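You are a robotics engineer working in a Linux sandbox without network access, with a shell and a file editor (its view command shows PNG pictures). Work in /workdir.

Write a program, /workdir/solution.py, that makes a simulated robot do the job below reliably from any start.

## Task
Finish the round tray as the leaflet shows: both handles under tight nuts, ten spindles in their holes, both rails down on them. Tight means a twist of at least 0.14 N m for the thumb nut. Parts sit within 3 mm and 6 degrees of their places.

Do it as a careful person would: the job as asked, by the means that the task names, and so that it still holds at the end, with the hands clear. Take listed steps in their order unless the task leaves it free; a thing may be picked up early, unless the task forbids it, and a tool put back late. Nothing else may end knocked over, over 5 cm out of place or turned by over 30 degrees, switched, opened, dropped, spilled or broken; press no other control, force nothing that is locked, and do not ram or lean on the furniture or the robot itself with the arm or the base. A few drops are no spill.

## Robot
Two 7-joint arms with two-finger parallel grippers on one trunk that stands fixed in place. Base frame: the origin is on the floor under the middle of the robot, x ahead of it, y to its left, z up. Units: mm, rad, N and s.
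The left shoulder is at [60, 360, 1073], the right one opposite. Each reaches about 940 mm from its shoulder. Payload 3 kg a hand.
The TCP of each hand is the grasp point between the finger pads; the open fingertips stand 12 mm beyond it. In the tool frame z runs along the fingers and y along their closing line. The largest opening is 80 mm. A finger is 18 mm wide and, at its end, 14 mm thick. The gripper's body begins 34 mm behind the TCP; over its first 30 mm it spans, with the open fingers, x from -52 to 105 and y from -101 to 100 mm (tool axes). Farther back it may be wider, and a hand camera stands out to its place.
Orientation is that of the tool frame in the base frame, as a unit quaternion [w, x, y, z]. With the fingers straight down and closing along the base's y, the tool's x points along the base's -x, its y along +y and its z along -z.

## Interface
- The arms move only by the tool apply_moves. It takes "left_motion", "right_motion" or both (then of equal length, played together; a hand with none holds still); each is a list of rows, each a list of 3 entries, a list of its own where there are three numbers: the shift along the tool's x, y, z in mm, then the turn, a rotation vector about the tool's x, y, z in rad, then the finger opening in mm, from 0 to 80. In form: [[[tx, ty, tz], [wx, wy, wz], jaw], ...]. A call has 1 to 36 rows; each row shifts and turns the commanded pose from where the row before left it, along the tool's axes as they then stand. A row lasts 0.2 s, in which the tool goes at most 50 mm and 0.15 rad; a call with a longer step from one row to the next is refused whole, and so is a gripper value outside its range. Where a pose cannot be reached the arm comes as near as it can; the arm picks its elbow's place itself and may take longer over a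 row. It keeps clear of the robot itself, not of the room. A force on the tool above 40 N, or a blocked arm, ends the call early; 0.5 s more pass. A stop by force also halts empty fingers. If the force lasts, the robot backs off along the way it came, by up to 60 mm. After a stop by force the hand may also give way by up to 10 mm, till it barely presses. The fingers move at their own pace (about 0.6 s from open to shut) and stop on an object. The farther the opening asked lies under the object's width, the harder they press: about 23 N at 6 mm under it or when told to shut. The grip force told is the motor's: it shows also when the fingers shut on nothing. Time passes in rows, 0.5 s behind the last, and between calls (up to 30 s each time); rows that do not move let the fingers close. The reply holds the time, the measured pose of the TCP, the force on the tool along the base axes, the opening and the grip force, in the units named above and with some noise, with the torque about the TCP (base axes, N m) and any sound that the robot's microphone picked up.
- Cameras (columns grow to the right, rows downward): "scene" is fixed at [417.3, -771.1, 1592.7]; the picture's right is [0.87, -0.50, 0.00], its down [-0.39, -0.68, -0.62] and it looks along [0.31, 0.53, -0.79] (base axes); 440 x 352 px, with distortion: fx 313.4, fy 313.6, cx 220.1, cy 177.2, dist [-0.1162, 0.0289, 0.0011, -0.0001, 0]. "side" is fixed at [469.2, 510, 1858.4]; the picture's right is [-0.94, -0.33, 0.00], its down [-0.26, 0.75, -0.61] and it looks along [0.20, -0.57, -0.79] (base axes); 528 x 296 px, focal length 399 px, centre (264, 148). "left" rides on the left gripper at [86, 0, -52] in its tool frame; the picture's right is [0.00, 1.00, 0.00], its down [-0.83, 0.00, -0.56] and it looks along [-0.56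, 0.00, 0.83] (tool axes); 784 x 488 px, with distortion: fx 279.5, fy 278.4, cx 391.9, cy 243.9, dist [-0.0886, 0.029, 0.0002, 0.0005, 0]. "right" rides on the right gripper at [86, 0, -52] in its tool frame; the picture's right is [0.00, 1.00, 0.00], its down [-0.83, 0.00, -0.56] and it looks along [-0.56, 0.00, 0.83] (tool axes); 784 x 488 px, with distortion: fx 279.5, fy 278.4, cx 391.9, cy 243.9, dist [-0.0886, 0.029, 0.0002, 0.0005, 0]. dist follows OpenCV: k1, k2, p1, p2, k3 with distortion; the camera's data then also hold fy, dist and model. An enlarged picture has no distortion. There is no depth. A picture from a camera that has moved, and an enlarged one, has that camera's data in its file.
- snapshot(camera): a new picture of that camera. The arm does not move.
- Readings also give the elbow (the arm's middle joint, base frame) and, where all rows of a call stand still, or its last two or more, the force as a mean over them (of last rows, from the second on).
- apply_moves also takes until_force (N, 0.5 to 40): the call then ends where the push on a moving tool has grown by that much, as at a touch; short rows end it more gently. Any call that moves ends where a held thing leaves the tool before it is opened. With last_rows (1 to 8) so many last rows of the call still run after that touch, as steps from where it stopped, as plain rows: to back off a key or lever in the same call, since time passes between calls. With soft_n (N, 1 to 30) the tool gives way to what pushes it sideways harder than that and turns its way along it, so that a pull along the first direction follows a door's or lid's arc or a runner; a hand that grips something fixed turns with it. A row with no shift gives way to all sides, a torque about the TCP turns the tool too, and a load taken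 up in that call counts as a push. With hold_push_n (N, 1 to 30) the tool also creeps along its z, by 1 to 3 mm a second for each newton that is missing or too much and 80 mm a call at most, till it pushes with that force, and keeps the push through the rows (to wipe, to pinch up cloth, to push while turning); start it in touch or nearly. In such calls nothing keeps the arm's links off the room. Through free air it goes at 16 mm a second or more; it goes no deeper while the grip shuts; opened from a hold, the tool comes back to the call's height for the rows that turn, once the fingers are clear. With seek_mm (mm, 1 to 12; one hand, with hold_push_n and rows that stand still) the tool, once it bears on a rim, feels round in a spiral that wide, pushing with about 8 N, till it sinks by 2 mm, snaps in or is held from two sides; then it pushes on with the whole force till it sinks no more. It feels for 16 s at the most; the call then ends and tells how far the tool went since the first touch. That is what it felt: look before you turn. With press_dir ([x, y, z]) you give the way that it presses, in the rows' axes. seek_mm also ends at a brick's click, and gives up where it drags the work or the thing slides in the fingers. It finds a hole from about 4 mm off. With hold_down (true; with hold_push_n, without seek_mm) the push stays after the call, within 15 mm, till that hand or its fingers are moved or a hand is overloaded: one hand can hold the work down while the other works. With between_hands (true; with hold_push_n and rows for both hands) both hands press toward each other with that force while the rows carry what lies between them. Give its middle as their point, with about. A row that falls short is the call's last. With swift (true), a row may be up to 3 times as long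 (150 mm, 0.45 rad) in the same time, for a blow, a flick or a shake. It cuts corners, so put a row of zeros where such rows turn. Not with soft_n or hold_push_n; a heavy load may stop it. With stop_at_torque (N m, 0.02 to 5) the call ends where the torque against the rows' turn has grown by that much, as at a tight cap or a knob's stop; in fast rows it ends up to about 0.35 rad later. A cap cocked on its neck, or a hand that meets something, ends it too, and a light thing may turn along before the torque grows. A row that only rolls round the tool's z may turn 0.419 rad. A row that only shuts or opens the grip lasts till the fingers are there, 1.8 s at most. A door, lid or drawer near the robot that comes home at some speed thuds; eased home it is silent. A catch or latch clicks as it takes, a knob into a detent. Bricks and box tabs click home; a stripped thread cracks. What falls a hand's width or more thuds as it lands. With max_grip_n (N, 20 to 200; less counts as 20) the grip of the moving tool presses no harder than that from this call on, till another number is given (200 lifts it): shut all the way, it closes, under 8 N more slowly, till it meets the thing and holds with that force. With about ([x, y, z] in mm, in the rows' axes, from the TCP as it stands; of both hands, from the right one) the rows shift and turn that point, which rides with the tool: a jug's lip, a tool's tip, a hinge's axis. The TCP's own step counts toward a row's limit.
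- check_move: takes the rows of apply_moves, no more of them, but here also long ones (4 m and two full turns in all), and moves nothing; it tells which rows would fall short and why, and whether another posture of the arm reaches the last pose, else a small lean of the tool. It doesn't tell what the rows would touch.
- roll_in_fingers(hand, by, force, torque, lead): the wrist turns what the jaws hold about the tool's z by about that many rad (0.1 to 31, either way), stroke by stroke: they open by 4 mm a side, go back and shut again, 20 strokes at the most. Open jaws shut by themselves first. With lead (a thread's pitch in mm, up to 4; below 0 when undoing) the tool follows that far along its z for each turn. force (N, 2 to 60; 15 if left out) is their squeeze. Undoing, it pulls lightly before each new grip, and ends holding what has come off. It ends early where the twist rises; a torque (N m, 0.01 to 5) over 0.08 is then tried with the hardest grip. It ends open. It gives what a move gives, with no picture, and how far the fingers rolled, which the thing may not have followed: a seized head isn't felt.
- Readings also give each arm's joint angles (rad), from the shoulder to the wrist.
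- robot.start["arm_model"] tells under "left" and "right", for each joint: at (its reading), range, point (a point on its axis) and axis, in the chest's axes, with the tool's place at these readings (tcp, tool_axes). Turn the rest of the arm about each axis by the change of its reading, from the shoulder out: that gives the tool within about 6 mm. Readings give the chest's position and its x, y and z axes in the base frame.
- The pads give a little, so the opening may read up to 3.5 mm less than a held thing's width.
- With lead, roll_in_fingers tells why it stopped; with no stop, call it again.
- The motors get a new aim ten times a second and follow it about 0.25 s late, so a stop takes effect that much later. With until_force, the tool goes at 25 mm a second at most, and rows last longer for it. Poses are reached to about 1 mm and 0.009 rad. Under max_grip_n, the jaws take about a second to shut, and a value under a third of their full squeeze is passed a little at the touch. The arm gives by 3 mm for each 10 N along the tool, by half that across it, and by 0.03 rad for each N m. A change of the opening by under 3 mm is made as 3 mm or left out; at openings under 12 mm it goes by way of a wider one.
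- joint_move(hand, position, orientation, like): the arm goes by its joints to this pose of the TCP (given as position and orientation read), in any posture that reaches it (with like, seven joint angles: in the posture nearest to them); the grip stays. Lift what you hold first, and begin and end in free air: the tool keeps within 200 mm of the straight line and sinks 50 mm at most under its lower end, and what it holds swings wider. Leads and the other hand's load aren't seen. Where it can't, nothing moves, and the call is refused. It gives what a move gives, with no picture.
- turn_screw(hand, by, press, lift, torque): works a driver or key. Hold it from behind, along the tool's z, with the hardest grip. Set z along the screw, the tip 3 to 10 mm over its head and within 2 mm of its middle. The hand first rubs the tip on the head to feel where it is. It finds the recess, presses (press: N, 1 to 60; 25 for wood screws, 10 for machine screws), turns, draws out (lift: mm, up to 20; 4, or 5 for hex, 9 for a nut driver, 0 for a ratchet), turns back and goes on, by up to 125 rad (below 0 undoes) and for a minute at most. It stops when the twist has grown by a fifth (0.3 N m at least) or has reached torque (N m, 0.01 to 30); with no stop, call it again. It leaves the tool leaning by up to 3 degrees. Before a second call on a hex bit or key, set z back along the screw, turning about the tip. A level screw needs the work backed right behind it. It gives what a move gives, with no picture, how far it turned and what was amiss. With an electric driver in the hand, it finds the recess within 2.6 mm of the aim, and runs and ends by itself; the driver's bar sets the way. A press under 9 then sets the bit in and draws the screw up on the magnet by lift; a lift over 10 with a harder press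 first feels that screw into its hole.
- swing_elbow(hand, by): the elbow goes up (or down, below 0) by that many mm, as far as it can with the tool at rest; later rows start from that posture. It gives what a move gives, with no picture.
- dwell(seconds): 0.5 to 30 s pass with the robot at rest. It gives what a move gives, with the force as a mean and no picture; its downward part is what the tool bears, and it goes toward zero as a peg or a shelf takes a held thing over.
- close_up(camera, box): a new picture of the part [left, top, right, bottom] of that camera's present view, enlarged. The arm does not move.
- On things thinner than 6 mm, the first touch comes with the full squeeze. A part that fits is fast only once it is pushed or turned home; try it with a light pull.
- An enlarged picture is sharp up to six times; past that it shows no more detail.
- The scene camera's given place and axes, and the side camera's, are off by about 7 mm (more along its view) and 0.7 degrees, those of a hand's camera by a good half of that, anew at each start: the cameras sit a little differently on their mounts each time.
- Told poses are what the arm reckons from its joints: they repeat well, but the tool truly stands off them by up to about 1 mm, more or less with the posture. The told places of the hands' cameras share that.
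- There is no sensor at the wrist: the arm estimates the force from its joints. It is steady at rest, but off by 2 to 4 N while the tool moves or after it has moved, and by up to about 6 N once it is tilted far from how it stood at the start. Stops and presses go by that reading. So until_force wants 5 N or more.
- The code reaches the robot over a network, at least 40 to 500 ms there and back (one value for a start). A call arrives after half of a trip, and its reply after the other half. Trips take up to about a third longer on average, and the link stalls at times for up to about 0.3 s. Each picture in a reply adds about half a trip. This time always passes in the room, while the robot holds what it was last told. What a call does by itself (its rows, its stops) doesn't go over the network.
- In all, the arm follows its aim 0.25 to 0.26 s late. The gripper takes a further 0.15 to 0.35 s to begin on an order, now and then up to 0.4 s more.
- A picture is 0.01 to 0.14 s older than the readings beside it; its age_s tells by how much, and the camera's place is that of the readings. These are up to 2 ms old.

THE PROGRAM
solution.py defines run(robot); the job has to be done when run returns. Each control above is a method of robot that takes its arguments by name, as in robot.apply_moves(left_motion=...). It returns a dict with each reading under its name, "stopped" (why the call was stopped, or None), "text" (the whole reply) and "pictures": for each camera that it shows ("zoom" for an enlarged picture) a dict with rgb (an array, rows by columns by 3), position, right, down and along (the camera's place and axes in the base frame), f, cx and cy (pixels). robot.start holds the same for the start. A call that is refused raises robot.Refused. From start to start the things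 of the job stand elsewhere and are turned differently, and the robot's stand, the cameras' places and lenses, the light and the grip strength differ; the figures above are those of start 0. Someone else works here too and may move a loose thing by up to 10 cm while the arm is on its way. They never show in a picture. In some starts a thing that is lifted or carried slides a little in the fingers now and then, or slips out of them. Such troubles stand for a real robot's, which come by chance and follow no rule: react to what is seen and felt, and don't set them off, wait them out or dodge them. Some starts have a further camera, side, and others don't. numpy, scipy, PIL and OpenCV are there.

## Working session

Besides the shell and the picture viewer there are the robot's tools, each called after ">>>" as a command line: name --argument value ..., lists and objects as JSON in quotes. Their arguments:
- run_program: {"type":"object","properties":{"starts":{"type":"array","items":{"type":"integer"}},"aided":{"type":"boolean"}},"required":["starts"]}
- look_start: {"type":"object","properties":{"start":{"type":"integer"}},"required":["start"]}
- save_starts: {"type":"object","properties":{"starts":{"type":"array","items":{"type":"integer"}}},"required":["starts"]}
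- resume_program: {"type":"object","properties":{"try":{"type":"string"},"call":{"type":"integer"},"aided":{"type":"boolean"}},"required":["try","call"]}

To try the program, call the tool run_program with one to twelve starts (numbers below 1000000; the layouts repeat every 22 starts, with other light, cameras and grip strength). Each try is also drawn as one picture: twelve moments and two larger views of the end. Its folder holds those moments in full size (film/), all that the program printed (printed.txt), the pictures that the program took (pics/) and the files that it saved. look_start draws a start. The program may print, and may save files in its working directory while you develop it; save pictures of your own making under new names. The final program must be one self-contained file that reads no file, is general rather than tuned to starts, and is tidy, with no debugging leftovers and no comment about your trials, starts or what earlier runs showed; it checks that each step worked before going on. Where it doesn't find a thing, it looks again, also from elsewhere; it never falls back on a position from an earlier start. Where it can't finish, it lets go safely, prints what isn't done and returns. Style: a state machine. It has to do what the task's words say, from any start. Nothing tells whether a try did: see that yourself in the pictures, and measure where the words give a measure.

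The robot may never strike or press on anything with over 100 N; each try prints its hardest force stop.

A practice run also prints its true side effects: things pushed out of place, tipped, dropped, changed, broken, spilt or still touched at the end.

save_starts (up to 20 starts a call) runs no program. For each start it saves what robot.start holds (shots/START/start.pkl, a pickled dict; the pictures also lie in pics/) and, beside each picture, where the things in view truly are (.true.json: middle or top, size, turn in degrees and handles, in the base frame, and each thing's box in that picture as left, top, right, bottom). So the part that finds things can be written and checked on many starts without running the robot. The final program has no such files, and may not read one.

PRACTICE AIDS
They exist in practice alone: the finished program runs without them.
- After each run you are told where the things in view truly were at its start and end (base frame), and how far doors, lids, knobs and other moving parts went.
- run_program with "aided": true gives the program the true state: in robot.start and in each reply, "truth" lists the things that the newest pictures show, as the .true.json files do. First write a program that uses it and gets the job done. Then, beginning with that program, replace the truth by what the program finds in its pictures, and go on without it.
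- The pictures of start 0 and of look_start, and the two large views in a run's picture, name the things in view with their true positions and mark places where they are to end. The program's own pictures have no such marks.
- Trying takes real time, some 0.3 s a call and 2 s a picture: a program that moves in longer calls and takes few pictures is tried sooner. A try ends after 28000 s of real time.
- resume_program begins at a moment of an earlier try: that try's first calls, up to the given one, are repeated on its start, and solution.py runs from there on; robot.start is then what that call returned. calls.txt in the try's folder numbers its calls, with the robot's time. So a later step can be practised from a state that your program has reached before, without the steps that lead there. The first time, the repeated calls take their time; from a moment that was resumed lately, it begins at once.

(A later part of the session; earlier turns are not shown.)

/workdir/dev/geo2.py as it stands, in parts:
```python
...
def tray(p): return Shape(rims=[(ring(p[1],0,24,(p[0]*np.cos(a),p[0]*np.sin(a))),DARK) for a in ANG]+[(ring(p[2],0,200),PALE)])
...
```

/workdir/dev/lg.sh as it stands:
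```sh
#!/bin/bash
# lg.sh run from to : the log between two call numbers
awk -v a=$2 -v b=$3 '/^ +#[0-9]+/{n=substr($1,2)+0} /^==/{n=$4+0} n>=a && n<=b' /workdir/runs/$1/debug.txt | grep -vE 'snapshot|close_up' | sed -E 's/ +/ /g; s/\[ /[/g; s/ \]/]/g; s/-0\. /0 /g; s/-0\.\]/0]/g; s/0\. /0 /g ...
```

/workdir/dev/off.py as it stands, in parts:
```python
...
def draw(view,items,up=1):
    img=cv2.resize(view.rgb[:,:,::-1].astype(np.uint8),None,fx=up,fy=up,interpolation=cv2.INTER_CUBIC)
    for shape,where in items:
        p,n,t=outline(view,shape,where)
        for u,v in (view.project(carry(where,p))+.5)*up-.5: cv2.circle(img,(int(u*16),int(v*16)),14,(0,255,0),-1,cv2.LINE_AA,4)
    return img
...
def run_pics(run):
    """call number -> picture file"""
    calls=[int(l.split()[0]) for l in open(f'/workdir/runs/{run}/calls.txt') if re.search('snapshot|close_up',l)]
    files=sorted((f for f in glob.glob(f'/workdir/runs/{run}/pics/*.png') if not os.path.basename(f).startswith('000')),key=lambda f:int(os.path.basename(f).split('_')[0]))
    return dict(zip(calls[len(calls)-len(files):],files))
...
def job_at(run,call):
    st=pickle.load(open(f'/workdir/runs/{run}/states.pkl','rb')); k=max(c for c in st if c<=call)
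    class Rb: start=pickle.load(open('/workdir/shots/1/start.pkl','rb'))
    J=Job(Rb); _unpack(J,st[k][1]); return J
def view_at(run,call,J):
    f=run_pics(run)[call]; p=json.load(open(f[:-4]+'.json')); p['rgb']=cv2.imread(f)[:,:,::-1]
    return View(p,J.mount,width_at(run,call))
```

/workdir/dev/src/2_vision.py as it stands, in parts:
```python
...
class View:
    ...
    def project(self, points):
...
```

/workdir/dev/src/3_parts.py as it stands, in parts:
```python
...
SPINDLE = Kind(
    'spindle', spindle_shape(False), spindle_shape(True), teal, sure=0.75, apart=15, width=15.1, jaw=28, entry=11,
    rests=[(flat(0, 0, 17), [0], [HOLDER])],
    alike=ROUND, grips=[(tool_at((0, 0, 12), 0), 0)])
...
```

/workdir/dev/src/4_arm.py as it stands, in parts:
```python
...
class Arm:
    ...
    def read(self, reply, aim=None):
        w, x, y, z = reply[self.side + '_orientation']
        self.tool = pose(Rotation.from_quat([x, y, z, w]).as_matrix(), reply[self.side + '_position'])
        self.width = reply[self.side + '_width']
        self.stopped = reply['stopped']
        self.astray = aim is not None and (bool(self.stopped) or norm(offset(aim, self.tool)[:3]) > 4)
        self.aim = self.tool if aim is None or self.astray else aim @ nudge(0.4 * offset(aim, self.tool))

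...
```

View /workdir/runs/029_start3/film.png

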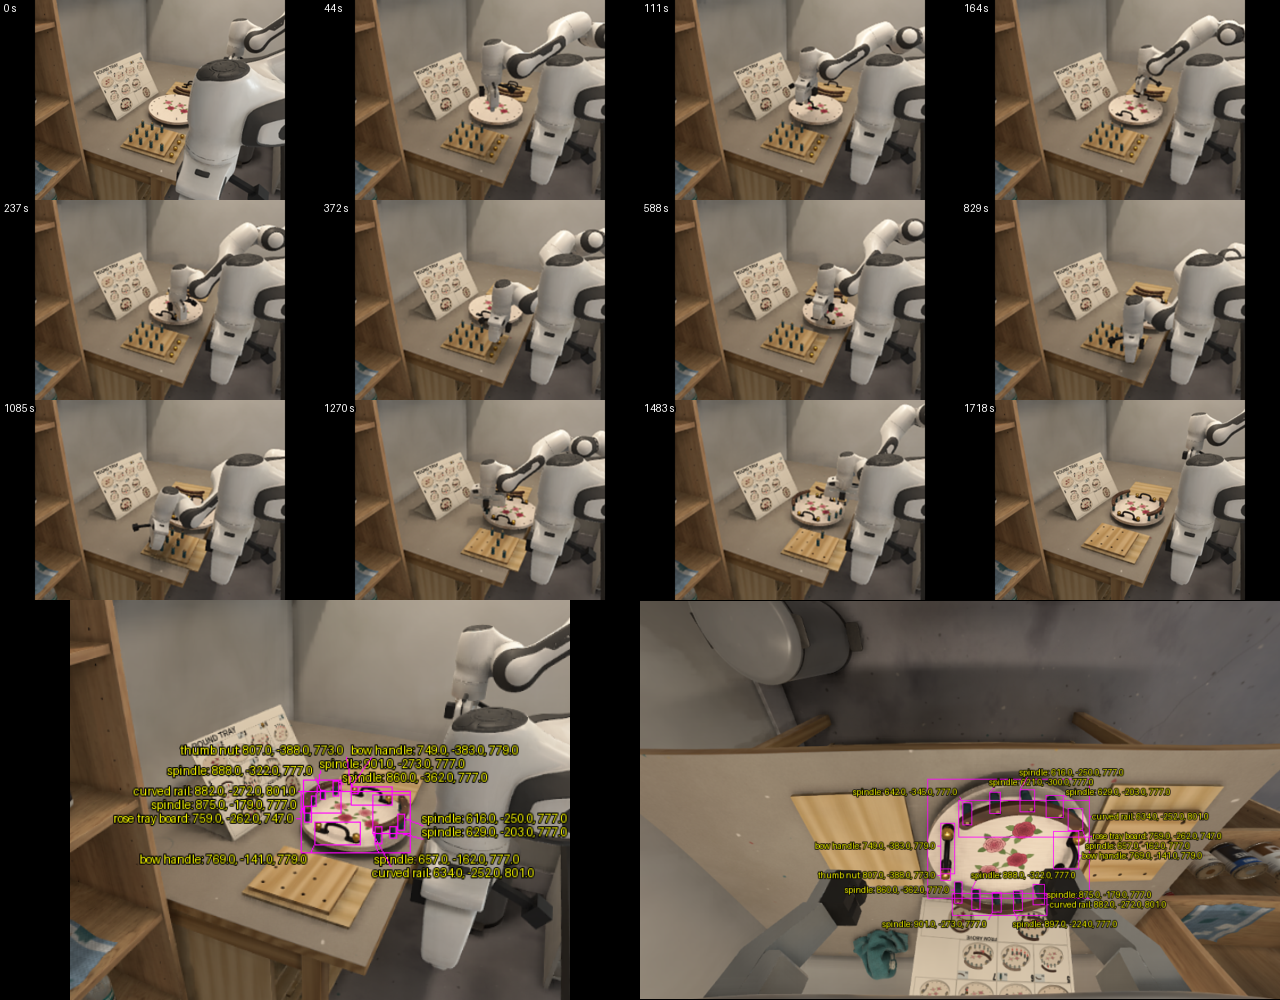

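```bash
cd /workdir && ls -l --time-style=+%H:%M runs/029_start*/film.png runs/029_start*/pics/000_right.png | awk '{print $6,$7}' | paste - -; dev/lg.sh 029_start4 489 520 140 | grep -v snapshot; dev/lg.sh 029_start6 187 203 140
```

```text
00:00 runs/029_start0/film.png	00:00 runs/029_start0/pics/000_right.png
00:00 runs/029_start2/film.png	00:00 runs/029_start2/pics/000_right.png
00:00 runs/029_start3/film.png	00:00 runs/029_start3/pics/000_right.png
00:00 runs/029_start4/film.png	00:00 runs/029_start4/pics/000_right.png
00:00 runs/029_start5/film.png	00:00 runs/029_start5/pics/000_right.png
00:00 runs/029_start6/film.png	00:00 runs/029_start6/pics/000_right.png
 fit tray v4 r3.0 1.00 [677.5 -269.8 759.5] d [0.7 0 -0.3 0 0 0.2]
 marks 1.00
 loose r(766,-531,729) r(766,-479,729) s(594,102,758) s(705,100,758) s(650,101,758) s(760,99,758) s(648,36,758) s(757,-30,758) s(702,35,758)
== CHOOSE call 489 t1077 cpu55 far spindle 1 try0
== PICK call 489 t1077 cpu56 far spindle 1 try0
 #490 t1087 n36 [757. 94. 872.7] y3.31 [0.24 0.14] f [1.3 -1.1 0] w 27.9 
 #491 t1089 n6 [759.5 99.3 866.9] y3.67 [0.26 0.15] f [0.9 -0.4 0.1] w 27.9 
 fit spindle v1 r4.0 0.98 [759.6 98.7 758.1] d [-0.1 -0.3 0 0 0 0]
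 #493 t1093 n16 [759.6 98.2 799.4] y3.67 [0.26 0.15] f [1.4 -1.9 -0.3] w 27.9 
 fit spindle v1 r4.0 0.93 [759.7 98.6 758.2] d [0.1 -0.1 0 0 0 0]
 #495 t1095 n2 [759.4 97.9 789.5] y3.67 [0.26 0.15] f [0.7 -1.5 0] w 27.9 
 #496 t1097 n7 [759.2 98.5 770.8] y3.67 [0.26 0.15] f [1.3 -1.5 -0.5] w 27.9 
 #497 t1098 n2 [759.2 98.5 770.8] y3.67 [0.26 0.15] f [1.4 -1.5 -0.5] w 14.9 g44 
 #498 t1100 n5 [759.9 99. 785.] y3.67 [0.26 0.15] f [1.4 -2.3 -0.5] w 14.9 g44 
== PLACE call 498 t1100 cpu56 far spindle 1 try1
 #499 t1102 n5 [759.3 98.8 866.] y3.67 [0.26 0.15] f [0.4 -1.6 -0.9] w 14.9 g44 
 #500 t1107 n25 [772.5 -376.2 867.7] y1.43 [-0.05 -0.3] f [-0.7 -0.3 1.5] w 14.9 g44 
 fit spindle-held v1 r2.0 0.93 [773. -375.9 854.9] d [0.2 0.6 0 0.3 -0.1 0]
 fit tray v1 r4.0 1.00 [677. -269.8 760.2] d [-0.5 -0.1 0.4 0 0 0]
 marks 1.00
 #502 t1111 n14 [772.2 -376.6 812.8] y1.42 [-0.05 -0.3] f [-1.6 0.2 0.6] w 14.9 g44 
 fit spindle-held v2 r2.0 0.99 [772.5 -376.5 800.3] d [-0.1 0.1 0.1 0.2 0 0]
 fit tray v1 r2.0 0.99 [676.9 -269.8 760.2] d [-0.1 0 0.3 0 0 -0.1]
 marks 0.97
 #505 t1114 n5 [771.7 -377.5 803.8] y1.42 [-0.05 -0.31] f [-0.8 0.3 1.3] w 14.9 g44 
 #506 t1117 n14 [771.2 -376.8 790.4] y1.42 [-0.05 -0.31] f [-1.4 0.2 1.3] w 14.9 g44 
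 fit spindle-held v2 r2.0 0.82 [771.4 -377.2 777.9] d [0 -0.1 0.1 -0.3 0 0]
 fit spindle-held v2 r3.5 0.84 [771.4 -377.3 778.1] d [0 -0.3 0.3 -0.3 0.1 0]
 fit spindle-held v2 r3.5 0.81 [771.4 -377.1 777.8] d [0 -0.1 3. -0.6 0.1 0]
 fit spindle-held v2 r3.5 0.85 [771.2 -378. 776.4] d [-0.2 -1. 4.6 6.7 -1.5 0]
 fit spindle-held v2 r3.5 0.48 [771.2 -378.3 768.6] d [-0.2 -1.3 0.8 1.3 -1. 0]
 fit tray v1 r2.0 1.00 [677. -269.9 760] d [0.1 -0.1 0.1 0 0 0]
 marks 0.00
 #509 t1120 n5 [771.1 -377.4 866.2] y1.42 [-0.05 -0.31] f [-0.9 -1. -0.2] w 14.9 g44 
 #510 t1121 n4 [771.4 -376.8 867.1] y1.42 [-0.05 -0.3] f [-1.3 -0.9 0.3] w 14.9 g44 
 fit spindle-held v1 r2.0 0.96 [771.9 -376.5 854.8] d [0.1 0.1 0 0.3 -0.1 0]
 fit tray v1 r4.0 1.00 [676.9 -269.9 760.4] d [0 -0.1 0.6 0 0 0]
 marks 1.00
 #512 t1125 n14 [771.8 -377.4 813.] y1.42 [-0.04 -0.3] f [-0.3 -0.7 0.8] w 14.9 g44 
 fit spindle-held v2 r2.0 0.98 [772.4 -377.5 800.4] d [-0.1 -0.1 0.1 0.4 -0.1 0]
 fit tray v1 r2.0 1.00 [677.1 -269.7 760.2] d [0.2 0.2 0.3 0 0 -0.1]
 marks 1.00
 #515 t1128 n5 [772.7 -376.7 803.4] y1.42 [-0.05 -0.31] f [-0.6 0.5 1.1] w 14.9 g44 
 #516 t1129 n3 [771.1 -377.1 803.4] y1.42 [-0.05 -0.31] f [-1.1 0.6 1.] w 14.9 g44 
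 #517 t1130 n3 [771.1 -377.1 803.4] y1.42 [-0.05 -0.31] f [-1.1 0.6 1.1] w 14.9 g44 
 #518 t1131 n3 [771.1 -377.1 803.3] y1.42 [-0.05 -0.31] f [-0.9 0.6 1.1] w 14.9 g44 
 #519 t1134 n14 [771.8 -376.5 799.2] y1.42 [-0.05 -0.31] f [-0.7 0.8 1.1] w 14.9 g44 STOP row 8 : the force on the tool changed by as much a
 #187 t397 n5 [650.5 10.3 761.3] y3.14 [0 0] f [-0.4 0.4 0.3] w 19.1 g37 
== PLACE call 187 t397 cpu28 near right nut try1
 #188 t399 n6 [650.4 10.9 866.7] y3.14 [0 0] f [-0.6 -0.1 0.7] w 19.1 g37 
 #189 t405 n26 [683.3 -378.5 868.2] y0.21 [0 -0.01] f [-0.9 1.5 0.4] w 19.1 g37 
 fit nut-held v1 r2.0 0.81 [682.8 -379. 851.1] d [-0.4 0 0 0 0 0]
 fit tray v1 r4.0 0.99 [746.5 -260.4 760.1] d [-0.1 0.1 0.3 0 0 0]
 marks 1.00
 #191 t410 n16 [683.2 -379.2 805.] y0.21 [0 -0.01] f [-0.7 0.7 2.] w 19.1 g37 
 fit nut-held v2 r2.0 0.91 [682.3 -379. 788.2] d [0 0.3 0.1 0 -0.2 0]
 fit tray v1 r2.0 0.94 [746.6 -260.2 759.8] d [0.1 0.2 0 0 0 -0.1]
 marks 0.97
 #194 t412 n5 [682.5 -379.1 794.9] y0.21 [0 0] f [0.1 0.2 0.2] w 19.1 g38 
 #195 t415 n9 [682.5 -378.8 786.4] y0.20 [-0.01 0] f [-1.1 0.8 -0.9] w 19.1 g37 
 fit nut-held v2 r2.0 1.00 [681.7 -379. 769.7] d [0 -0.1 0 0 -0.1 0]
 fit tray v1 r2.0 0.61 [746.1 -260.9 760.4] d [-0.5 -0.7 0.6 0 0 -0.2]
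 marks 0.66
 #198 t417 n5 [682. -378.6 866.7] y0.20 [0 0] f [-1. -0.3 -0.7] w 19.1 g37 
 #199 t419 n4 [682.3 -378.6 867.1] y0.21 [-0.01 0] f [-1.6 0.1 -0.9] w 19.1 g37 
 fit nut-held v1 r2.0 0.83 [681.4 -378.9 850] d [-0.1 -0.1 0 0 0 0]
 fit tray v1 r4.0 0.99 [746. -260.6 759.8] d [-0.6 -0.4 0 0 0 -0.1]
 marks 1.00
 #201 t423 n16 [682.1 -379. 804.1] y0.20 [0 -0.01] f [-0.5 0.3 1.1] w 19.1 g37 
 fit nut-held v2 r2.0 1.00 [681.2 -379.2 787.3] d [0 0.1 0.1 0 -0.2 0]
 fit tray v1 r2.0 0.93 [746.2 -260.6 760] d [0.2 0 0.2 0 0 0]
 marks 0.99
```

```bash
cd /workdir && grep -ihE "sound|crack|thud|click" runs/029_start*/debug.txt | sed -E 's/ +/ /g' | cut -c1-220 | head; for s in 0 2 3 4 5 6; do echo -n "$s g:"; grep -oE ' g[0-9]+' runs/029_start$s/debug.txt | sed -n 5p | tr -d '\n'; echo -n " catches: "; awk '/^==/{st=$2; nm=$7" "$8" "$9} /STOP/ && st=="PLACE"{c[nm]++} END{for(k in c) printf "%s:%d; ",k,c[k]}' runs/029_start$s/debug.txt; echo; done; dev/lg.sh 029_start5 468 490 150; dev/lg.sh 029_start0 765 797 130 | grep -v "fit spindle-held v2 r3.5"
```

```text
0 g: g23 catches: near right nut:1; far right nut:2; near spindle 3:4; far left nut:2; 
2 g: g43 catches: right handle try1:1; near left nut:3; far spindle 1:1; far left nut:1; 
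3 g: g29 catches: far right nut:3; near left nut:1; far rail try1:1; far left nut:1; 
4 g: g44 catches: near right nut:1; far spindle 1:1; 
5 g: g26 catches: 
6 g: g37 catches: near left nut:2; 
 fit nut v2 r4.0 0.84 [724.4 -396.8 763.8] d [-0.2 0.1 -0.2 0 0 0]
== CHOOSE call 468 t1100 cpu53 far right nut try2
== SLIDE_HOLDER call 468 t1100 cpu53 far spindle 1 try0
 #469 t1102 n3 [724.5 -396. 866.5] y0.62 [0 -0.01] f [-0.7 -0.1 -1.] w 30.7 
 #470 t1106 n18 [760.8 41.6 867.9] y0.53 [0.16 0.09] f [-0.4 0.3 0] w 27.9 
 fit spindle v1 r4.0 1.00 [760.4 41.6 758.3] d [-0.5 0.2 0 0 0 0]
 #472 t1111 n16 [760.4 41.2 801.] y0.53 [0.16 0.09] f [-0.4 0.9 0] w 27.9 
 fit spindle v1 r4.0 0.94 [760.3 41.3 758.1] d [-0.1 -0.2 -0.2 0 0 0.1]
 #474 t1113 n3 [760.6 41.6 790.9] y0.53 [0.16 0.09] f [0.1 0.1 1.5] w 27.9 
 #475 t1115 n8 [760.3 41.2 769.6] y0.53 [0.16 0.09] f [-0.3 -0.5 0.4] w 27.9 
 #476 t1116 n2 [760.4 41.1 769.7] y0.53 [0.16 0.09] f [0 -0.2 0.6] w 15.2 g26 
 #477 t1124 n36 [654.4 41.6 771.2] y0.53 [0.16 0.09] f [3.9 0.5 1.8] w 15.2 g26 
 #478 t1126 n6 [642.5 41.5 770.9] y0.53 [0.16 0.09] f [1.9 -1.5 3.2] w 15.2 g26 
 #479 t1128 n2 [642.5 41.5 770.8] y0.53 [0.16 0.09] f [2. -1.3 3.1] w 15.2 g26 
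 #480 t1129 n2 [642. 41.4 770.4] y0.53 [0.15 0.09] f [-0.7 -0.8 0.9] w 28.2 
 #481 t1131 n4 [642. 41.6 800.9] y0.52 [0.15 0.09] f [0.1 0.5 0.6] w 28.2 
== SEARCH call 481 t1131 cpu53 far spindle 1 try0
 #482 t1132 n4 [641.7 41.3 866.8] y0.53 [0.15 0.09] f [-0.3 0.2 -0.2] w 28.2 
 #483 t1136 n17 [677.6 42.3 950.4] y-1.00 [0 0] f [0.2 -1. -0.8] w 79.4 
 #485 t1141 n16 [677.1 41.9 949.5] y0.58 [0 0] f [0.4 0.5 -0.1] w 79.4 
 #487 t1145 n16 [677.2 42.3 949.9] y2.15 [0 0] f [-0.3 -0.3 -0.3] w 79.4 
 #489 t1150 n16 [677.3 41.4 950.3] y3.72 [0 0] f [-0.5 0.2 -0.3] w 79.4 
 fit tray v4 r3.0 0.97 [680.1 -269.8 760] d [0.7 -0.2 0.4 0 0 0]
 marks 0.95
 loose r(746,-541,728) r(757,-490,728) s(594,109,758) s(758,42,758) s(757,-23,758) s(704,108,758) s(647,-21,758) s(649,108,758) s(759,107,758) s(703,4
== CHOOSE call 490 t1150 cpu55 far spindle 1 try0
== PICK call 490 t1150 cpu56 far spindle 1 try0
 fit spindle-held v2 r2.0 0.60 [589.7 -268.1 777.3] d [0 -0.2 0.1 -0.1 0 0]
 #766 t1667 n5 [590.8 -269.2 866.9] y1.62 [0 -0.01] f [0.5 -1.1 1.] w 15.5 g23 
 #767 t1669 n4 [590.8 -269.2 866.7] y1.62 [0 -0.01] f [0.3 -0.8 1.5] w 15.5 g23 
 fit spindle-held v1 r2.0 0.95 [590.4 -268.5 855.] d [0.1 0.1 0 0 0 0]
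 fit tray v1 r4.0 0.89 [733.2 -261.2 760] d [0.2 -0.1 1. 0 0 0]
 marks 0.90
 #769 t1673 n14 [590.4 -269.5 811.7] y1.62 [0 -0.01] f [-1. -1.6 2.3] w 15.5 g24 
 fit spindle-held v2 r2.0 1.00 [589.9 -268.9 799.9] d [-0.1 -0.2 0.1 0.1 0 0]
 fit tray v1 r2.0 0.87 [732.9 -261.1 759.5] d [-0.3 0.1 0.5 0 0 0]
 marks 0.83
 #772 t1676 n5 [590.2 -269.5 801.3] y1.62 [0 -0.01] f [-1.2 -1.4 2.] w 15.5 g23 
 #773 t1680 n13 [590.8 -269.1 789.] y1.62 [-0.01 -0.01] f [-0.5 -0.5 2.6] w 15.5 g23 
 fit spindle-held v2 r2.0 0.63 [590.4 -268.8 777.5] d [0 -0.3 0.1 -0.1 0 0]
 fit tray v1 r2.0 0.85 [733.2 -261.6 759.5] d [0.3 -0.5 0.4 0 0 -0.2]
 marks 0.95
 #776 t1683 n2 [590.8 -269.1 789.] y1.62 [-0.01 -0.01] f [-0.4 -0.5 2.5] w 15.5 g23 
 #777 t1684 n2 [590.8 -269.1 789.] y1.62 [-0.01 -0.01] f [-0.5 -0.5 2.5] w 28.4 
== CHECK call 777 t1684 cpu85 near spindle 3 try1
 #778 t1686 n4 [590.3 -269. 808.4] y1.62 [-0.01 -0.01] f [-0.6 -0.6 0.8] w 28.4 
 #779 t1688 n5 [590.3 -269.1 834.] y1.62 [-0.01 -0.01] f [-1.4 -2. 0.7] w 28.4 
 fit tray v1 r3.0 0.71 [733.3 -261.2 759.8] d [0 0.4 0.8 0 0 0.2]
 marks 0.65
 fit spindle v1 r4.0 0.48 [590.8 -268.6 777.5] d [0.4 0.3 0.7 0.5 1.3 0]
 fit spindle v1 r2.0 0.48 [590.8 -268.6 777.5] d [0.4 0.3 0.7 0.5 1.3 0]
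 fit spindle v1 r7.0 0.48 [590.8 -268.6 777.5] d [0.4 0.3 0.7 0.5 1.3 0]
 #781 t1690 n2 [590.3 -268.9 867.] y1.62 [-0.01 -0.01] f [0.1 -1.1 0.1] w 28.4 
 #782 t1694 n16 [733.3 -261.2 949.8] y3.29 [0 0] f [-0.8 -1.3 1.4] w 79.9 
 #784 t1698 n16 [733.4 -261.6 950.1] y1.72 [0 0] f [-0.3 -1.6 0.9] w 79.9 
 #786 t1703 n16 [733.8 -261.1 949.7] y0.15 [0 0] f [-0.8 -0.8 1.7] w 79.9 
 #788 t1707 n16 [733.7 -261.1 949.7] y-1.42 [0 0] f [-1.9 -2. 0.7] w 79.9 
 fit tray v4 r7.0 0.87 [733.5 -260.8 759.1] d [0.2 0.4 0.1 0 0 0.1]
 marks 0.84
 fit tray v4 r3.0 0.87 [733.5 -260.8 759.1] d [0 0 0.1 0 0 0]
 marks 0.84
 #790 t1714 n4 [733.4 -260.9 949.2] y-1.42 [0 0] f [0 -0.9 1.7] w 79.9 
 #792 t1718 n16 [733.6 -260.6 948.9] y0.15 [0 0] f [-0.3 -0.8 2.2] w 79.9 
 #794 t1722 n16 [733.7 -261.1 949.] y1.71 [0 0] f [-0.6 -1.1 2.3] w 79.9 
 #796 t1727 n16 [733.3 -260.4 949.1] y3.29 [0 0] f [-0.5 -1.6 2.] w 79.9 
 fit spindle v4 r4.0 0.18 [590.9 -269.1 774.7] d [0.2 -0.6 -1.4 0 -0.1 0]
 fit spindle v4 r2.0 0.17 [590.4 -268.3 775.8] d [-0.3 0.2 -0.3 0.6 -0.3 0]
 fit spindle v4 r7.0 0.16 [591.1 -269.2 775.1] d [0.4 -0.8 -1. -0.2 -0.2 0]
== SEARCH call 797 t1727 cpu91 near spindle 3 try1
```

```bash
cd /workdir && grep loose runs/029_start5/debug.txt | tail -1; dev/lg.sh 029_start5 490 499 110 | grep -v fit; dev/lg.sh 029_start5 540 550 110 | grep -v fit; cat > /tmp/t7.py <<'EOF'
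exec(open('/workdir/dev/off.py').read())
run='029_start0'; J=job_at(run,778); ims=[]
for c in (780,783,785,787,789):
    v=view_at(run,c,J); g=J.tray@J.seat.place
    im=draw(v,[(SPINDLE.shape,g)],3); u,w=(v.project(g[:3,3])*3).astype(int); im=cv2.copyMakeBorder(im,400,400,400,400,0); ims.append(im[w+400-150:w+400+150,u+400-150:u+400+150])
run='029_start5'; J=job_at(run,480); P=run_pics(run)
row=[cv2.resize(cv2.imread(P[c]),(500,311)) for c in (484,488,492)]
cv2.imwrite('/tmp/o.png',np.vstack([np.hstack(ims),np.hstack(row)]))
EOF
python3 /tmp/t7.py
```

```text
   loose r(746,-541,728) r(757,-490,728) s(594,109,758) s(758,42,758) s(757,-23,758) s(704,108,758) s(647,-21,758) s(649,108,758) s(759,107,758) s(703,43,758) s(702,-22,758)
 marks 0.95
 loose r(746,-541,728) r(757,-490,728) s(594,109,758) s(758,42,758) s(757,-23,758) s(704,108,758) s(647,-21,75
== CHOOSE call 490 t1150 cpu55 far spindle 1 try0
== PICK call 490 t1150 cpu56 far spindle 1 try0
 #491 t1155 n8 [759.1 106.2 866.7] y3.93 [0.25 0.25] f [0 1.5 -0.2] w 27.9 
 #493 t1159 n16 [759.7 106.4 799.6] y3.93 [0.25 0.25] f [0.6 0 0.9] w 27.9 
 #495 t1161 n2 [759.2 106.5 790.2] y3.93 [0.25 0.25] f [-0.3 -0.2 1.] w 27.9 
 #496 t1163 n8 [758.7 106.6 770.6] y3.92 [0.26 0.25] f [0.6 0 0.9] w 27.9 
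 #497 t1165 n2 [758.7 106.5 770.5] y3.92 [0.26 0.25] f [0.4 -0.1 1.] w 14.9 g26 
 #498 t1167 n5 [759. 107. 785.5] y3.92 [0.26 0.25] f [0.1 -0.1 0.3] w 14.9 g26 
== PLACE call 498 t1167 cpu56 far spindle 1 try1
 #499 t1168 n5 [758.7 106.8 867.] y3.92 [0.26 0.25] f [-0.1 0.7 1.1] w 14.9 g26 
 #540 t1236 n14 [779.7 -370.9 789.5] y1.47 [-0.04 -0.39] f [-0.1 -1.4 3.7] w 14.9 g26 
 marks 0.00
== LEAVE call 542 t1236 cpu60 far spindle 1 try1
 #543 t1239 n5 [779.1 -370.7 865.8] y1.47 [-0.04 -0.39] f [0.8 0 -1.3] w 14.9 g26 
 #544 t1246 n28 [757.7 105.3 866.1] y3.93 [0.29 0.28] f [-0.7 -1. 0.2] w 14.9 g26 
 #545 t1253 n33 [758.2 105.4 770.4] y3.92 [0.29 0.28] f [-1.4 -1.2 5.4] w 14.9 g26 
 #546 t1254 n2 [758.2 105.4 770.4] y3.92 [0.29 0.28] f [-1.2 -0.8 5.2] w 14.9 g26 
 #547 t1256 n2 [758.1 105.4 769.3] y3.92 [0.29 0.28] f [0 -0.8 2.] w 27.9 
 #548 t1257 n6 [757.7 105.1 865.5] y3.92 [0.29 0.28] f [-0.3 1. 0.6] w 27.9 
 #549 t1265 n36 [500.5 -360.2 1023.5] y-0.00 [0 0] f [-0.3 0.6 0.1] w 27.9 
 #550 t1266 n1 [500.6 -360.1 1023.4] y0.00 [0 0] f [-0.1 0.6 0.1] w 27.9 
```

View /tmp/o.png

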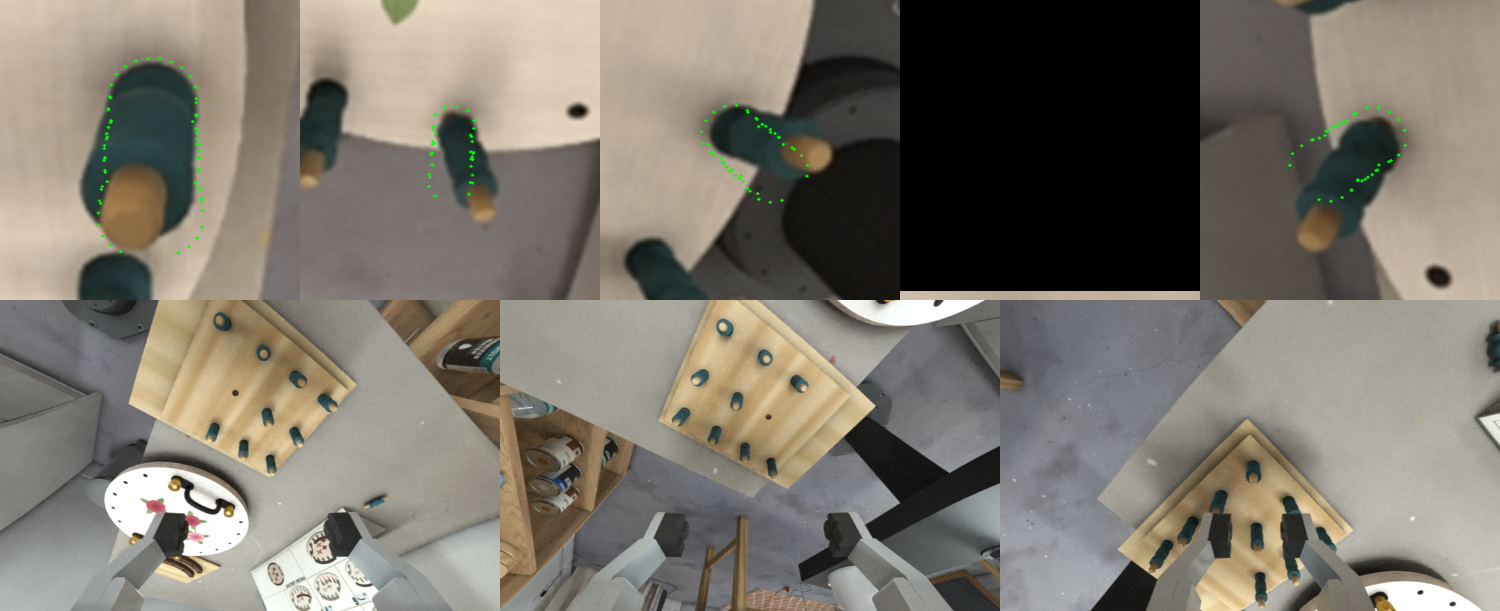

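```bash
cd /workdir; wc -l dev/src/*.py dev/debug.py; cat dev/src/1_geometry.py dev/src/2_vision.py
```

```text
   88 dev/src/1_geometry.py
  220 dev/src/2_vision.py
  174 dev/src/3_parts.py
  142 dev/src/4_arm.py
  570 dev/src/5_job.py
   63 dev/debug.py
 1257 total
"""Finishes the round tray in the leaflet's order: handles, nuts, far spindles and rail, near spindles and rail.

The right arm does the work and sees with its hand camera; the left arm keeps out of the way.
Poses are 4 x 4 matrices in the base frame unless said otherwise. Units are mm, rad and N.
"""
from dataclasses import dataclass, field
from enum import Enum, auto
from itertools import product

import cv2
import numpy as np
from numpy.linalg import inv, norm
from scipy.spatial.transform import Rotation

# ---------------------------------------------------------------- geometry

SHOULDER = np.array([60.0, -360.0, 1073.0])
FINGERS_DOWN = np.diag([-1.0, 1.0, -1.0])
UP = np.array([0.0, 0.0, 1.0])


def turn(vector):
    return Rotation.from_rotvec(vector).as_matrix()


def pose(rotation, position=(0, 0, 0)):
    out = np.eye(4)
    out[:3, :3], out[:3, 3] = rotation, position
    return out


def flat(x, y, z, yaw=0.0):
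    return pose(turn([0, 0, yaw]), (x, y, z))


def nudge(six):
    """The pose given by a shift and a rotation vector."""
    return pose(turn(six[3:]), six[:3])


def offset(start, end):
    """The shift and the rotation vector that lead from one pose to another, in the axes of the first."""
    step = inv(start) @ end
    return np.concatenate([step[:3, 3], Rotation.from_matrix(step[:3, :3]).as_rotvec()])


def carry(frame, points):
    return np.asarray(points, float) @ frame[:3, :3].T + frame[:3, 3]


def raised(frame, height):
    return flat(0, 0, height) @ frame


def heading(frame):
    return np.arctan2(frame[1, 0], frame[0, 0])


def bearing(point):
    """The direction in which a point lies from the right shoulder."""
    return np.arctan2(point[1] - SHOULDER[1], point[0] - SHOULDER[0])


def tool_at(position, yaw, lean=(0, 0)):
    """Fingers down, turned by yaw, then leaning so that they point along the level vector lean."""
    return pose(turn([lean[1], -lean[0], 0]) @ turn([0, 0, yaw]) @ FINGERS_DOWN, position)


def yaw_and_lean(tool):
    """The inverse of tool_at, with the yaw counted so that the wrist need not pass its stop."""
    along = tool[:3, 2]
    level = max(np.hypot(along[0], along[1]), 1e-9)
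    lean = along[:2] / level * np.arctan2(level, -along[2])
    yaw = heading(turn([-lean[1], lean[0], 0]) @ tool[:3, :3] @ FINGERS_DOWN)
    stop = bearing(tool[:3, 3]) - 2.3
    return stop + (yaw - stop) % (2 * np.pi), lean


def ring(radius, z=0.0, count=32, centre=(0, 0)):
    angles = np.arange(count) * 2 * np.pi / count
    return np.column_stack([centre[0] + radius * np.cos(angles), centre[1] + radius * np.sin(angles),
                            np.full(count, float(z))])


def block(xs, ys, zs):
    return np.array(list(product(xs, ys, zs)), float)


# ---------------------------------------------------------------- seeing

CAMERA = pose(turn([0, -np.arcsin(0.5626), 0]) @ turn([0, 0, np.pi / 2]), (86.5, 0, -52.15))


class Shape:
    """Convex solids and level rims. Each has a tone: the mix of red, green and blue that falls at its outline.

    A solid with no tone only hides what is behind it."""

    def __init__(self, solids=(), rims=()):
        self.solids, self.rims = list(solids), list(rims)

    def clouds(self, where):
        return [carry(where, cloud) for cloud, _ in self.solids]


def finger_clouds(opening):
    """The fingers as convex solids in the tool's axes."""
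    half, clouds = opening / 2, []
    for side in (1, -1):
        clouds.append(block((-10, 10), (side * (half - 0.3), side * (half + 15)), (-11, 11.5)))
        clouds.append(np.vstack([block((-10, 10), (side * (half + 6), side * (half + 16)), (-8,)),
                                 block((-12, 12), (side * (half + 12), side * (half + 28)), (-28, -45))]))
    return clouds


class View:
    """A picture of the hand camera. The mount tells how the camera truly sits, against its told place."""

    def __init__(self, picture, mount, opening):
        u, _, vt = np.linalg.svd(np.column_stack([picture[axis] for axis in ('right', 'down', 'along')]))
        self.told = pose(u @ vt, picture['position'])
        self.tool = self.told @ inv(CAMERA)
        self.focal = np.array([picture['f'], picture.get('fy', picture['f'])])
        self.centre = np.array([picture['cx'], picture['cy']])
        self.dist = np.array(picture.get('dist', np.zeros(5)), float)
        self.rgb = np.asarray(picture['rgb'], np.float32)
        self.fingers = [carry(self.tool, cloud) for cloud in finger_clouds(opening)]
        self.remount(mount)

    def remount(self, mount):
        self.mount = mount
        self.inward = inv(self.told @ nudge(mount))

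    def depth(self, points):
        return carry(self.inward, points)[..., 2]

    def project(self, points):
        inside = carry(self.inward, points)
        x, y = (np.clip(inside[..., k] / np.maximum(inside[..., 2], 1.0), -8, 8) for k in (0, 1))
        k1, k2, p1, p2, k3 = self.dist
        r2 = np.minimum(x * x + y * y, 4.0)
        gain = 1 + r2 * (k1 + r2 * (k2 + r2 * k3))
        bent = np.stack([x * gain + 2 * p1 * x * y + p2 * (r2 + 2 * x * x),
                         y * gain + 2 * p2 * x * y + p1 * (r2 + 2 * y * y)], -1)
        return bent * self.focal + self.centre

    def clear_of(self, clouds, margin):
        """A mask that is 1 where none of the convex clouds shows, nor the picture's border."""
        mask = np.zeros(self.rgb.shape[:2], np.uint8)
        mask[3:-3, 3:-3] = 1
        for cloud in clouds:
            cv2.fillConvexPoly(mask, cv2.convexHull((self.project(cloud) * 16).astype(np.int32)), 0, shift=4)
        return cv2.erode(mask, np.ones((2 * margin + 1,) * 2, np.uint8))


def sample(image, pixels, way=cv2.INTER_LINEAR):
    pixels = np.atleast_2d(pixels[..., 0]).astype(np.float32), np.atleast_2d(pixels[..., 1]).astype(np.float32)
    return cv2.remap(image, *pixels, way, borderMode=cv2.BORDER_CONSTANT)


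def lit(mask, pixels):
    return sample(mask, pixels, cv2.INTER_NEAREST)[0] > 0 if len(pixels) else np.zeros(0, bool)


def outline(view, shape, where, spacing=4.0):
    """The points of a shape that lie on its outline in a view, with the outline's normals and tones there."""
    clouds, pieces = shape.clouds(where), []
    beside = view.clear_of(clouds, 0)
    for (cloud, tone), placed in zip(shape.solids, clouds):
        if tone is None:
            continue
        pixels = view.project(placed)
        order = cv2.convexHull(pixels.astype(np.float32), returnPoints=False).ravel()
        sides = pixels[np.roll(order, -1)] - pixels[order]
        lengths = np.maximum(norm(sides, axis=1), 1e-9)
        ends = np.cumsum(lengths)
        marks = np.arange(spacing / 2, min(ends[-1], 4000), spacing)
        side = np.searchsorted(ends, marks)
        share = ((ends[side] - marks) / lengths[side])[:, None]
        points = cloud[order[side]] * share + cloud[np.roll(order, -1)[side]] * (1 - share)
        normals = sides[side, ::-1] * (1, -1) / lengths[side, None]
        pieces.append((points, normals, tone, lit(beside, view.project(carry(where, points)) + 1.5 * normals)))
    if shape.rims:
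        level = shape.rims[0][0][0, 2]
        bare = view.clear_of([c for (own, _), c in zip(shape.solids, clouds) if own[:, 2].min() > level - 0.5], 1)
    for loop, tone in shape.rims:
        pixels = view.project(carry(where, loop))
        along = np.roll(pixels, -1, 0) - np.roll(pixels, 1, 0)
        normals = along[:, ::-1] * (1, -1) / np.maximum(norm(along, axis=1), 1e-9)[:, None]
        pieces.append((loop, normals * np.sign(((pixels - pixels.mean(0)) * normals).sum()), tone, lit(bare, pixels)))
    return [np.vstack(column) for column in zip(*[(points[keep], normals[keep], np.tile(tone, (keep.sum(), 1)))
                                                  for points, normals, tone, keep in pieces])]


def edges(view, pixels, normals, tones, reach):
    """How far along each normal the edge lies at which the tone falls, and whether there is one."""
    step = max(0.4, reach / 16)
    half = int(np.ceil(reach / step)) + 3
    offsets = np.arange(-half, half + 1) * step
    across = normals[:, ::-1] * (1, -1)
    lines = pixels[:, None] + offsets[None, :, None] * normals[:, None]
    last = np.array(view.rgb.shape[1::-1]) - 2.5
    colour = sum(sample(view.rgb, np.clip(lines + shift * across[:, None], 1.5, last), cv2.INTER_CUBIC)
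                 for shift in (-1, 0, 1)) / 3
    level = (colour * tones[:, None]).sum(2)
    fall = (level[:, :-4] + level[:, 1:-3] - level[:, 3:-1] - level[:, 4:]) / (6 * step)
    offsets = offsets[2:-2]
    peak = (fall[:, 1:-1] >= fall[:, :-2]) & (fall[:, 1:-1] > fall[:, 2:])
    merit = peak * fall[:, 1:-1] * (1 - 0.5 * (offsets[1:-1] / (reach + step)) ** 2)
    best, rows = merit.argmax(1) + 1, np.arange(len(pixels))
    before, top, after = (fall[rows, best + k] for k in (-1, 0, 1))
    between = np.clip(0.5 * (before - after) / np.minimum(before - 2 * top + after, -1e-6), -1, 1)
    return offsets[best] + step * between, merit.max(1) > 0.6 + 0.012 * colour.mean(2).max(1)


def fit(views, shape, guess, spread, reach=3.0, hiders=(), about=None, play=None):
    """Moves the guess till the shape's outline lies on the edges, which are sought within reach mm at first.

    The spread tells how far it may shift along and turn about the axes of the pose about (else: level axes).
    With play, the views' mount is moved too. Returns the pose and the share of the outline that is borne out."""
    about = flat(*guess[:3, 3]) if about is None else about
    local = inv(about) @ guess
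    spread = np.maximum(np.concatenate([spread, () if play is None else play]), 1e-6)
    change, share, mount = np.zeros(len(spread)), 0.0, views[0].mount
    masks = [view.clear_of([*view.fingers, *hiders], 2) for view in views]

    def placed(values):
        if play is not None:
            for view in views:
                view.remount(mount + values[6:])
        return about @ nudge(values[:6]) @ local

    def misses(values):
        where = placed(values)
        return np.concatenate([(view.project(carry(where, points)) * normals).sum(1) - edge
                               for view, points, normals, edge in seen])

    for span in [*np.geomspace(reach, 0.6, 6), 0.6]:
        where, seen, found, width = placed(change), [], [], []
        for view, mask in zip(views, masks):
            points, normals, tones = outline(view, shape, where)
            pixels, depths = view.project(carry(where, points)), view.depth(carry(where, points))
            keep = lit(mask, pixels) & (depths > 20)
            if keep.sum() >= 6:
                band = max(span * view.focal[0] / np.median(depths[keep]), 1.5)
                offsets, clear = edges(view, pixels[keep], normals[keep], tones[keep], band)
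                seen.append((view, points[keep], normals[keep], (pixels * normals).sum(1)[keep] + offsets))
                found.append(clear)
                width.append(np.full(len(clear), band))
        if not seen:
            return guess, 0.0
        found, width, miss = np.concatenate(found), np.concatenate(width), misses(change)
        slope = np.column_stack([(misses(change + 1e-4 * unit) - miss) / 1e-4 for unit in np.eye(len(change))])
        step = np.zeros(len(change))
        for softness in (1.0, 0.5, 0.3, 0.3):
            weight = found / (1 + ((miss + slope @ step) / (softness * width)) ** 2) ** 2 / (0.8 * width) ** 2
            step = np.linalg.solve(slope.T @ (slope * weight[:, None]) + np.diag(spread ** -2.0),
                                   -slope.T @ (weight * miss) - change / spread ** 2)
        change = change + step
        share = float(np.mean(found & (abs(miss + slope @ step) < 0.6 * width)))
    return placed(change), share


class Cuts:
    """Level cuts through the room round a point, each telling how much the views show of a tint there."""

    def __init__(self, views, tint, middle, half, pitch):
        self.pitch, self.made = pitch, {}
        steps = np.arange(-half, half + pitch, pitch)
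        self.grid = np.stack(np.meshgrid(middle[0] + steps, middle[1] + steps, indexing='ij'), -1)
        self.sources = [(view, tint(view.rgb).astype(np.float32), view.clear_of(view.fingers, 3)) for view in views]

    def cut(self, z):
        z = 2 * round(z / 2)
        if z not in self.made:
            points = np.dstack([self.grid, np.full(self.grid.shape[:2], z)])
            total, weights = 0.0, 0.0
            for view, image, mask in self.sources:
                pixels, rays = view.project(points), points - view.told[:3, 3]
                steep = np.clip(-rays[..., 2] / norm(rays, axis=-1) - 0.45, 0, 0.3)
                weight = sample(mask, pixels, cv2.INTER_NEAREST) * steep
                total, weights = total + weight * sample(image, pixels), weights + weight
            self.made[z] = (total / np.maximum(weights, 0.15)).astype(np.float32)
        return self.made[z]

    def mean_at(self, points):
        """For each place of the grid, the mean tint at these points, whose x and y count from that place."""
        size, total = len(self.grid), np.zeros(self.grid.shape[:2], np.float32)
        for x, y, z in points:
            i, j = round(x / self.pitch), round(y / self.pitch)
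            total[max(-i, 0):size - max(i, 0), max(-j, 0):size - max(j, 0)] += \
                self.cut(z)[max(i, 0):size - max(-i, 0), max(j, 0):size - max(-j, 0)]
        return total / len(points)

    def matches(self, stencils, least, apart):
        """The places where a stencil fits, best first. A stencil is a pose, points within it and points round it."""
        best, which = np.zeros(self.grid.shape[:2], np.float32), np.zeros(self.grid.shape[:2], int)
        for index, (frame, within, around) in enumerate(stencils):
            score = self.mean_at(carry(frame, within)) - self.mean_at(carry(frame, around))
            which[score > best] = index
            best = np.maximum(best, score)
        smooth = cv2.GaussianBlur(best, (0, 0), 1.5) * (best > least)
        while smooth.any():
            spot = np.unravel_index(smooth.argmax(), best.shape)
            yield flat(*self.grid[spot], 0) @ stencils[which[spot]][0], best[spot]
            smooth[norm(self.grid - self.grid[spot], axis=-1) < apart] = 0
```

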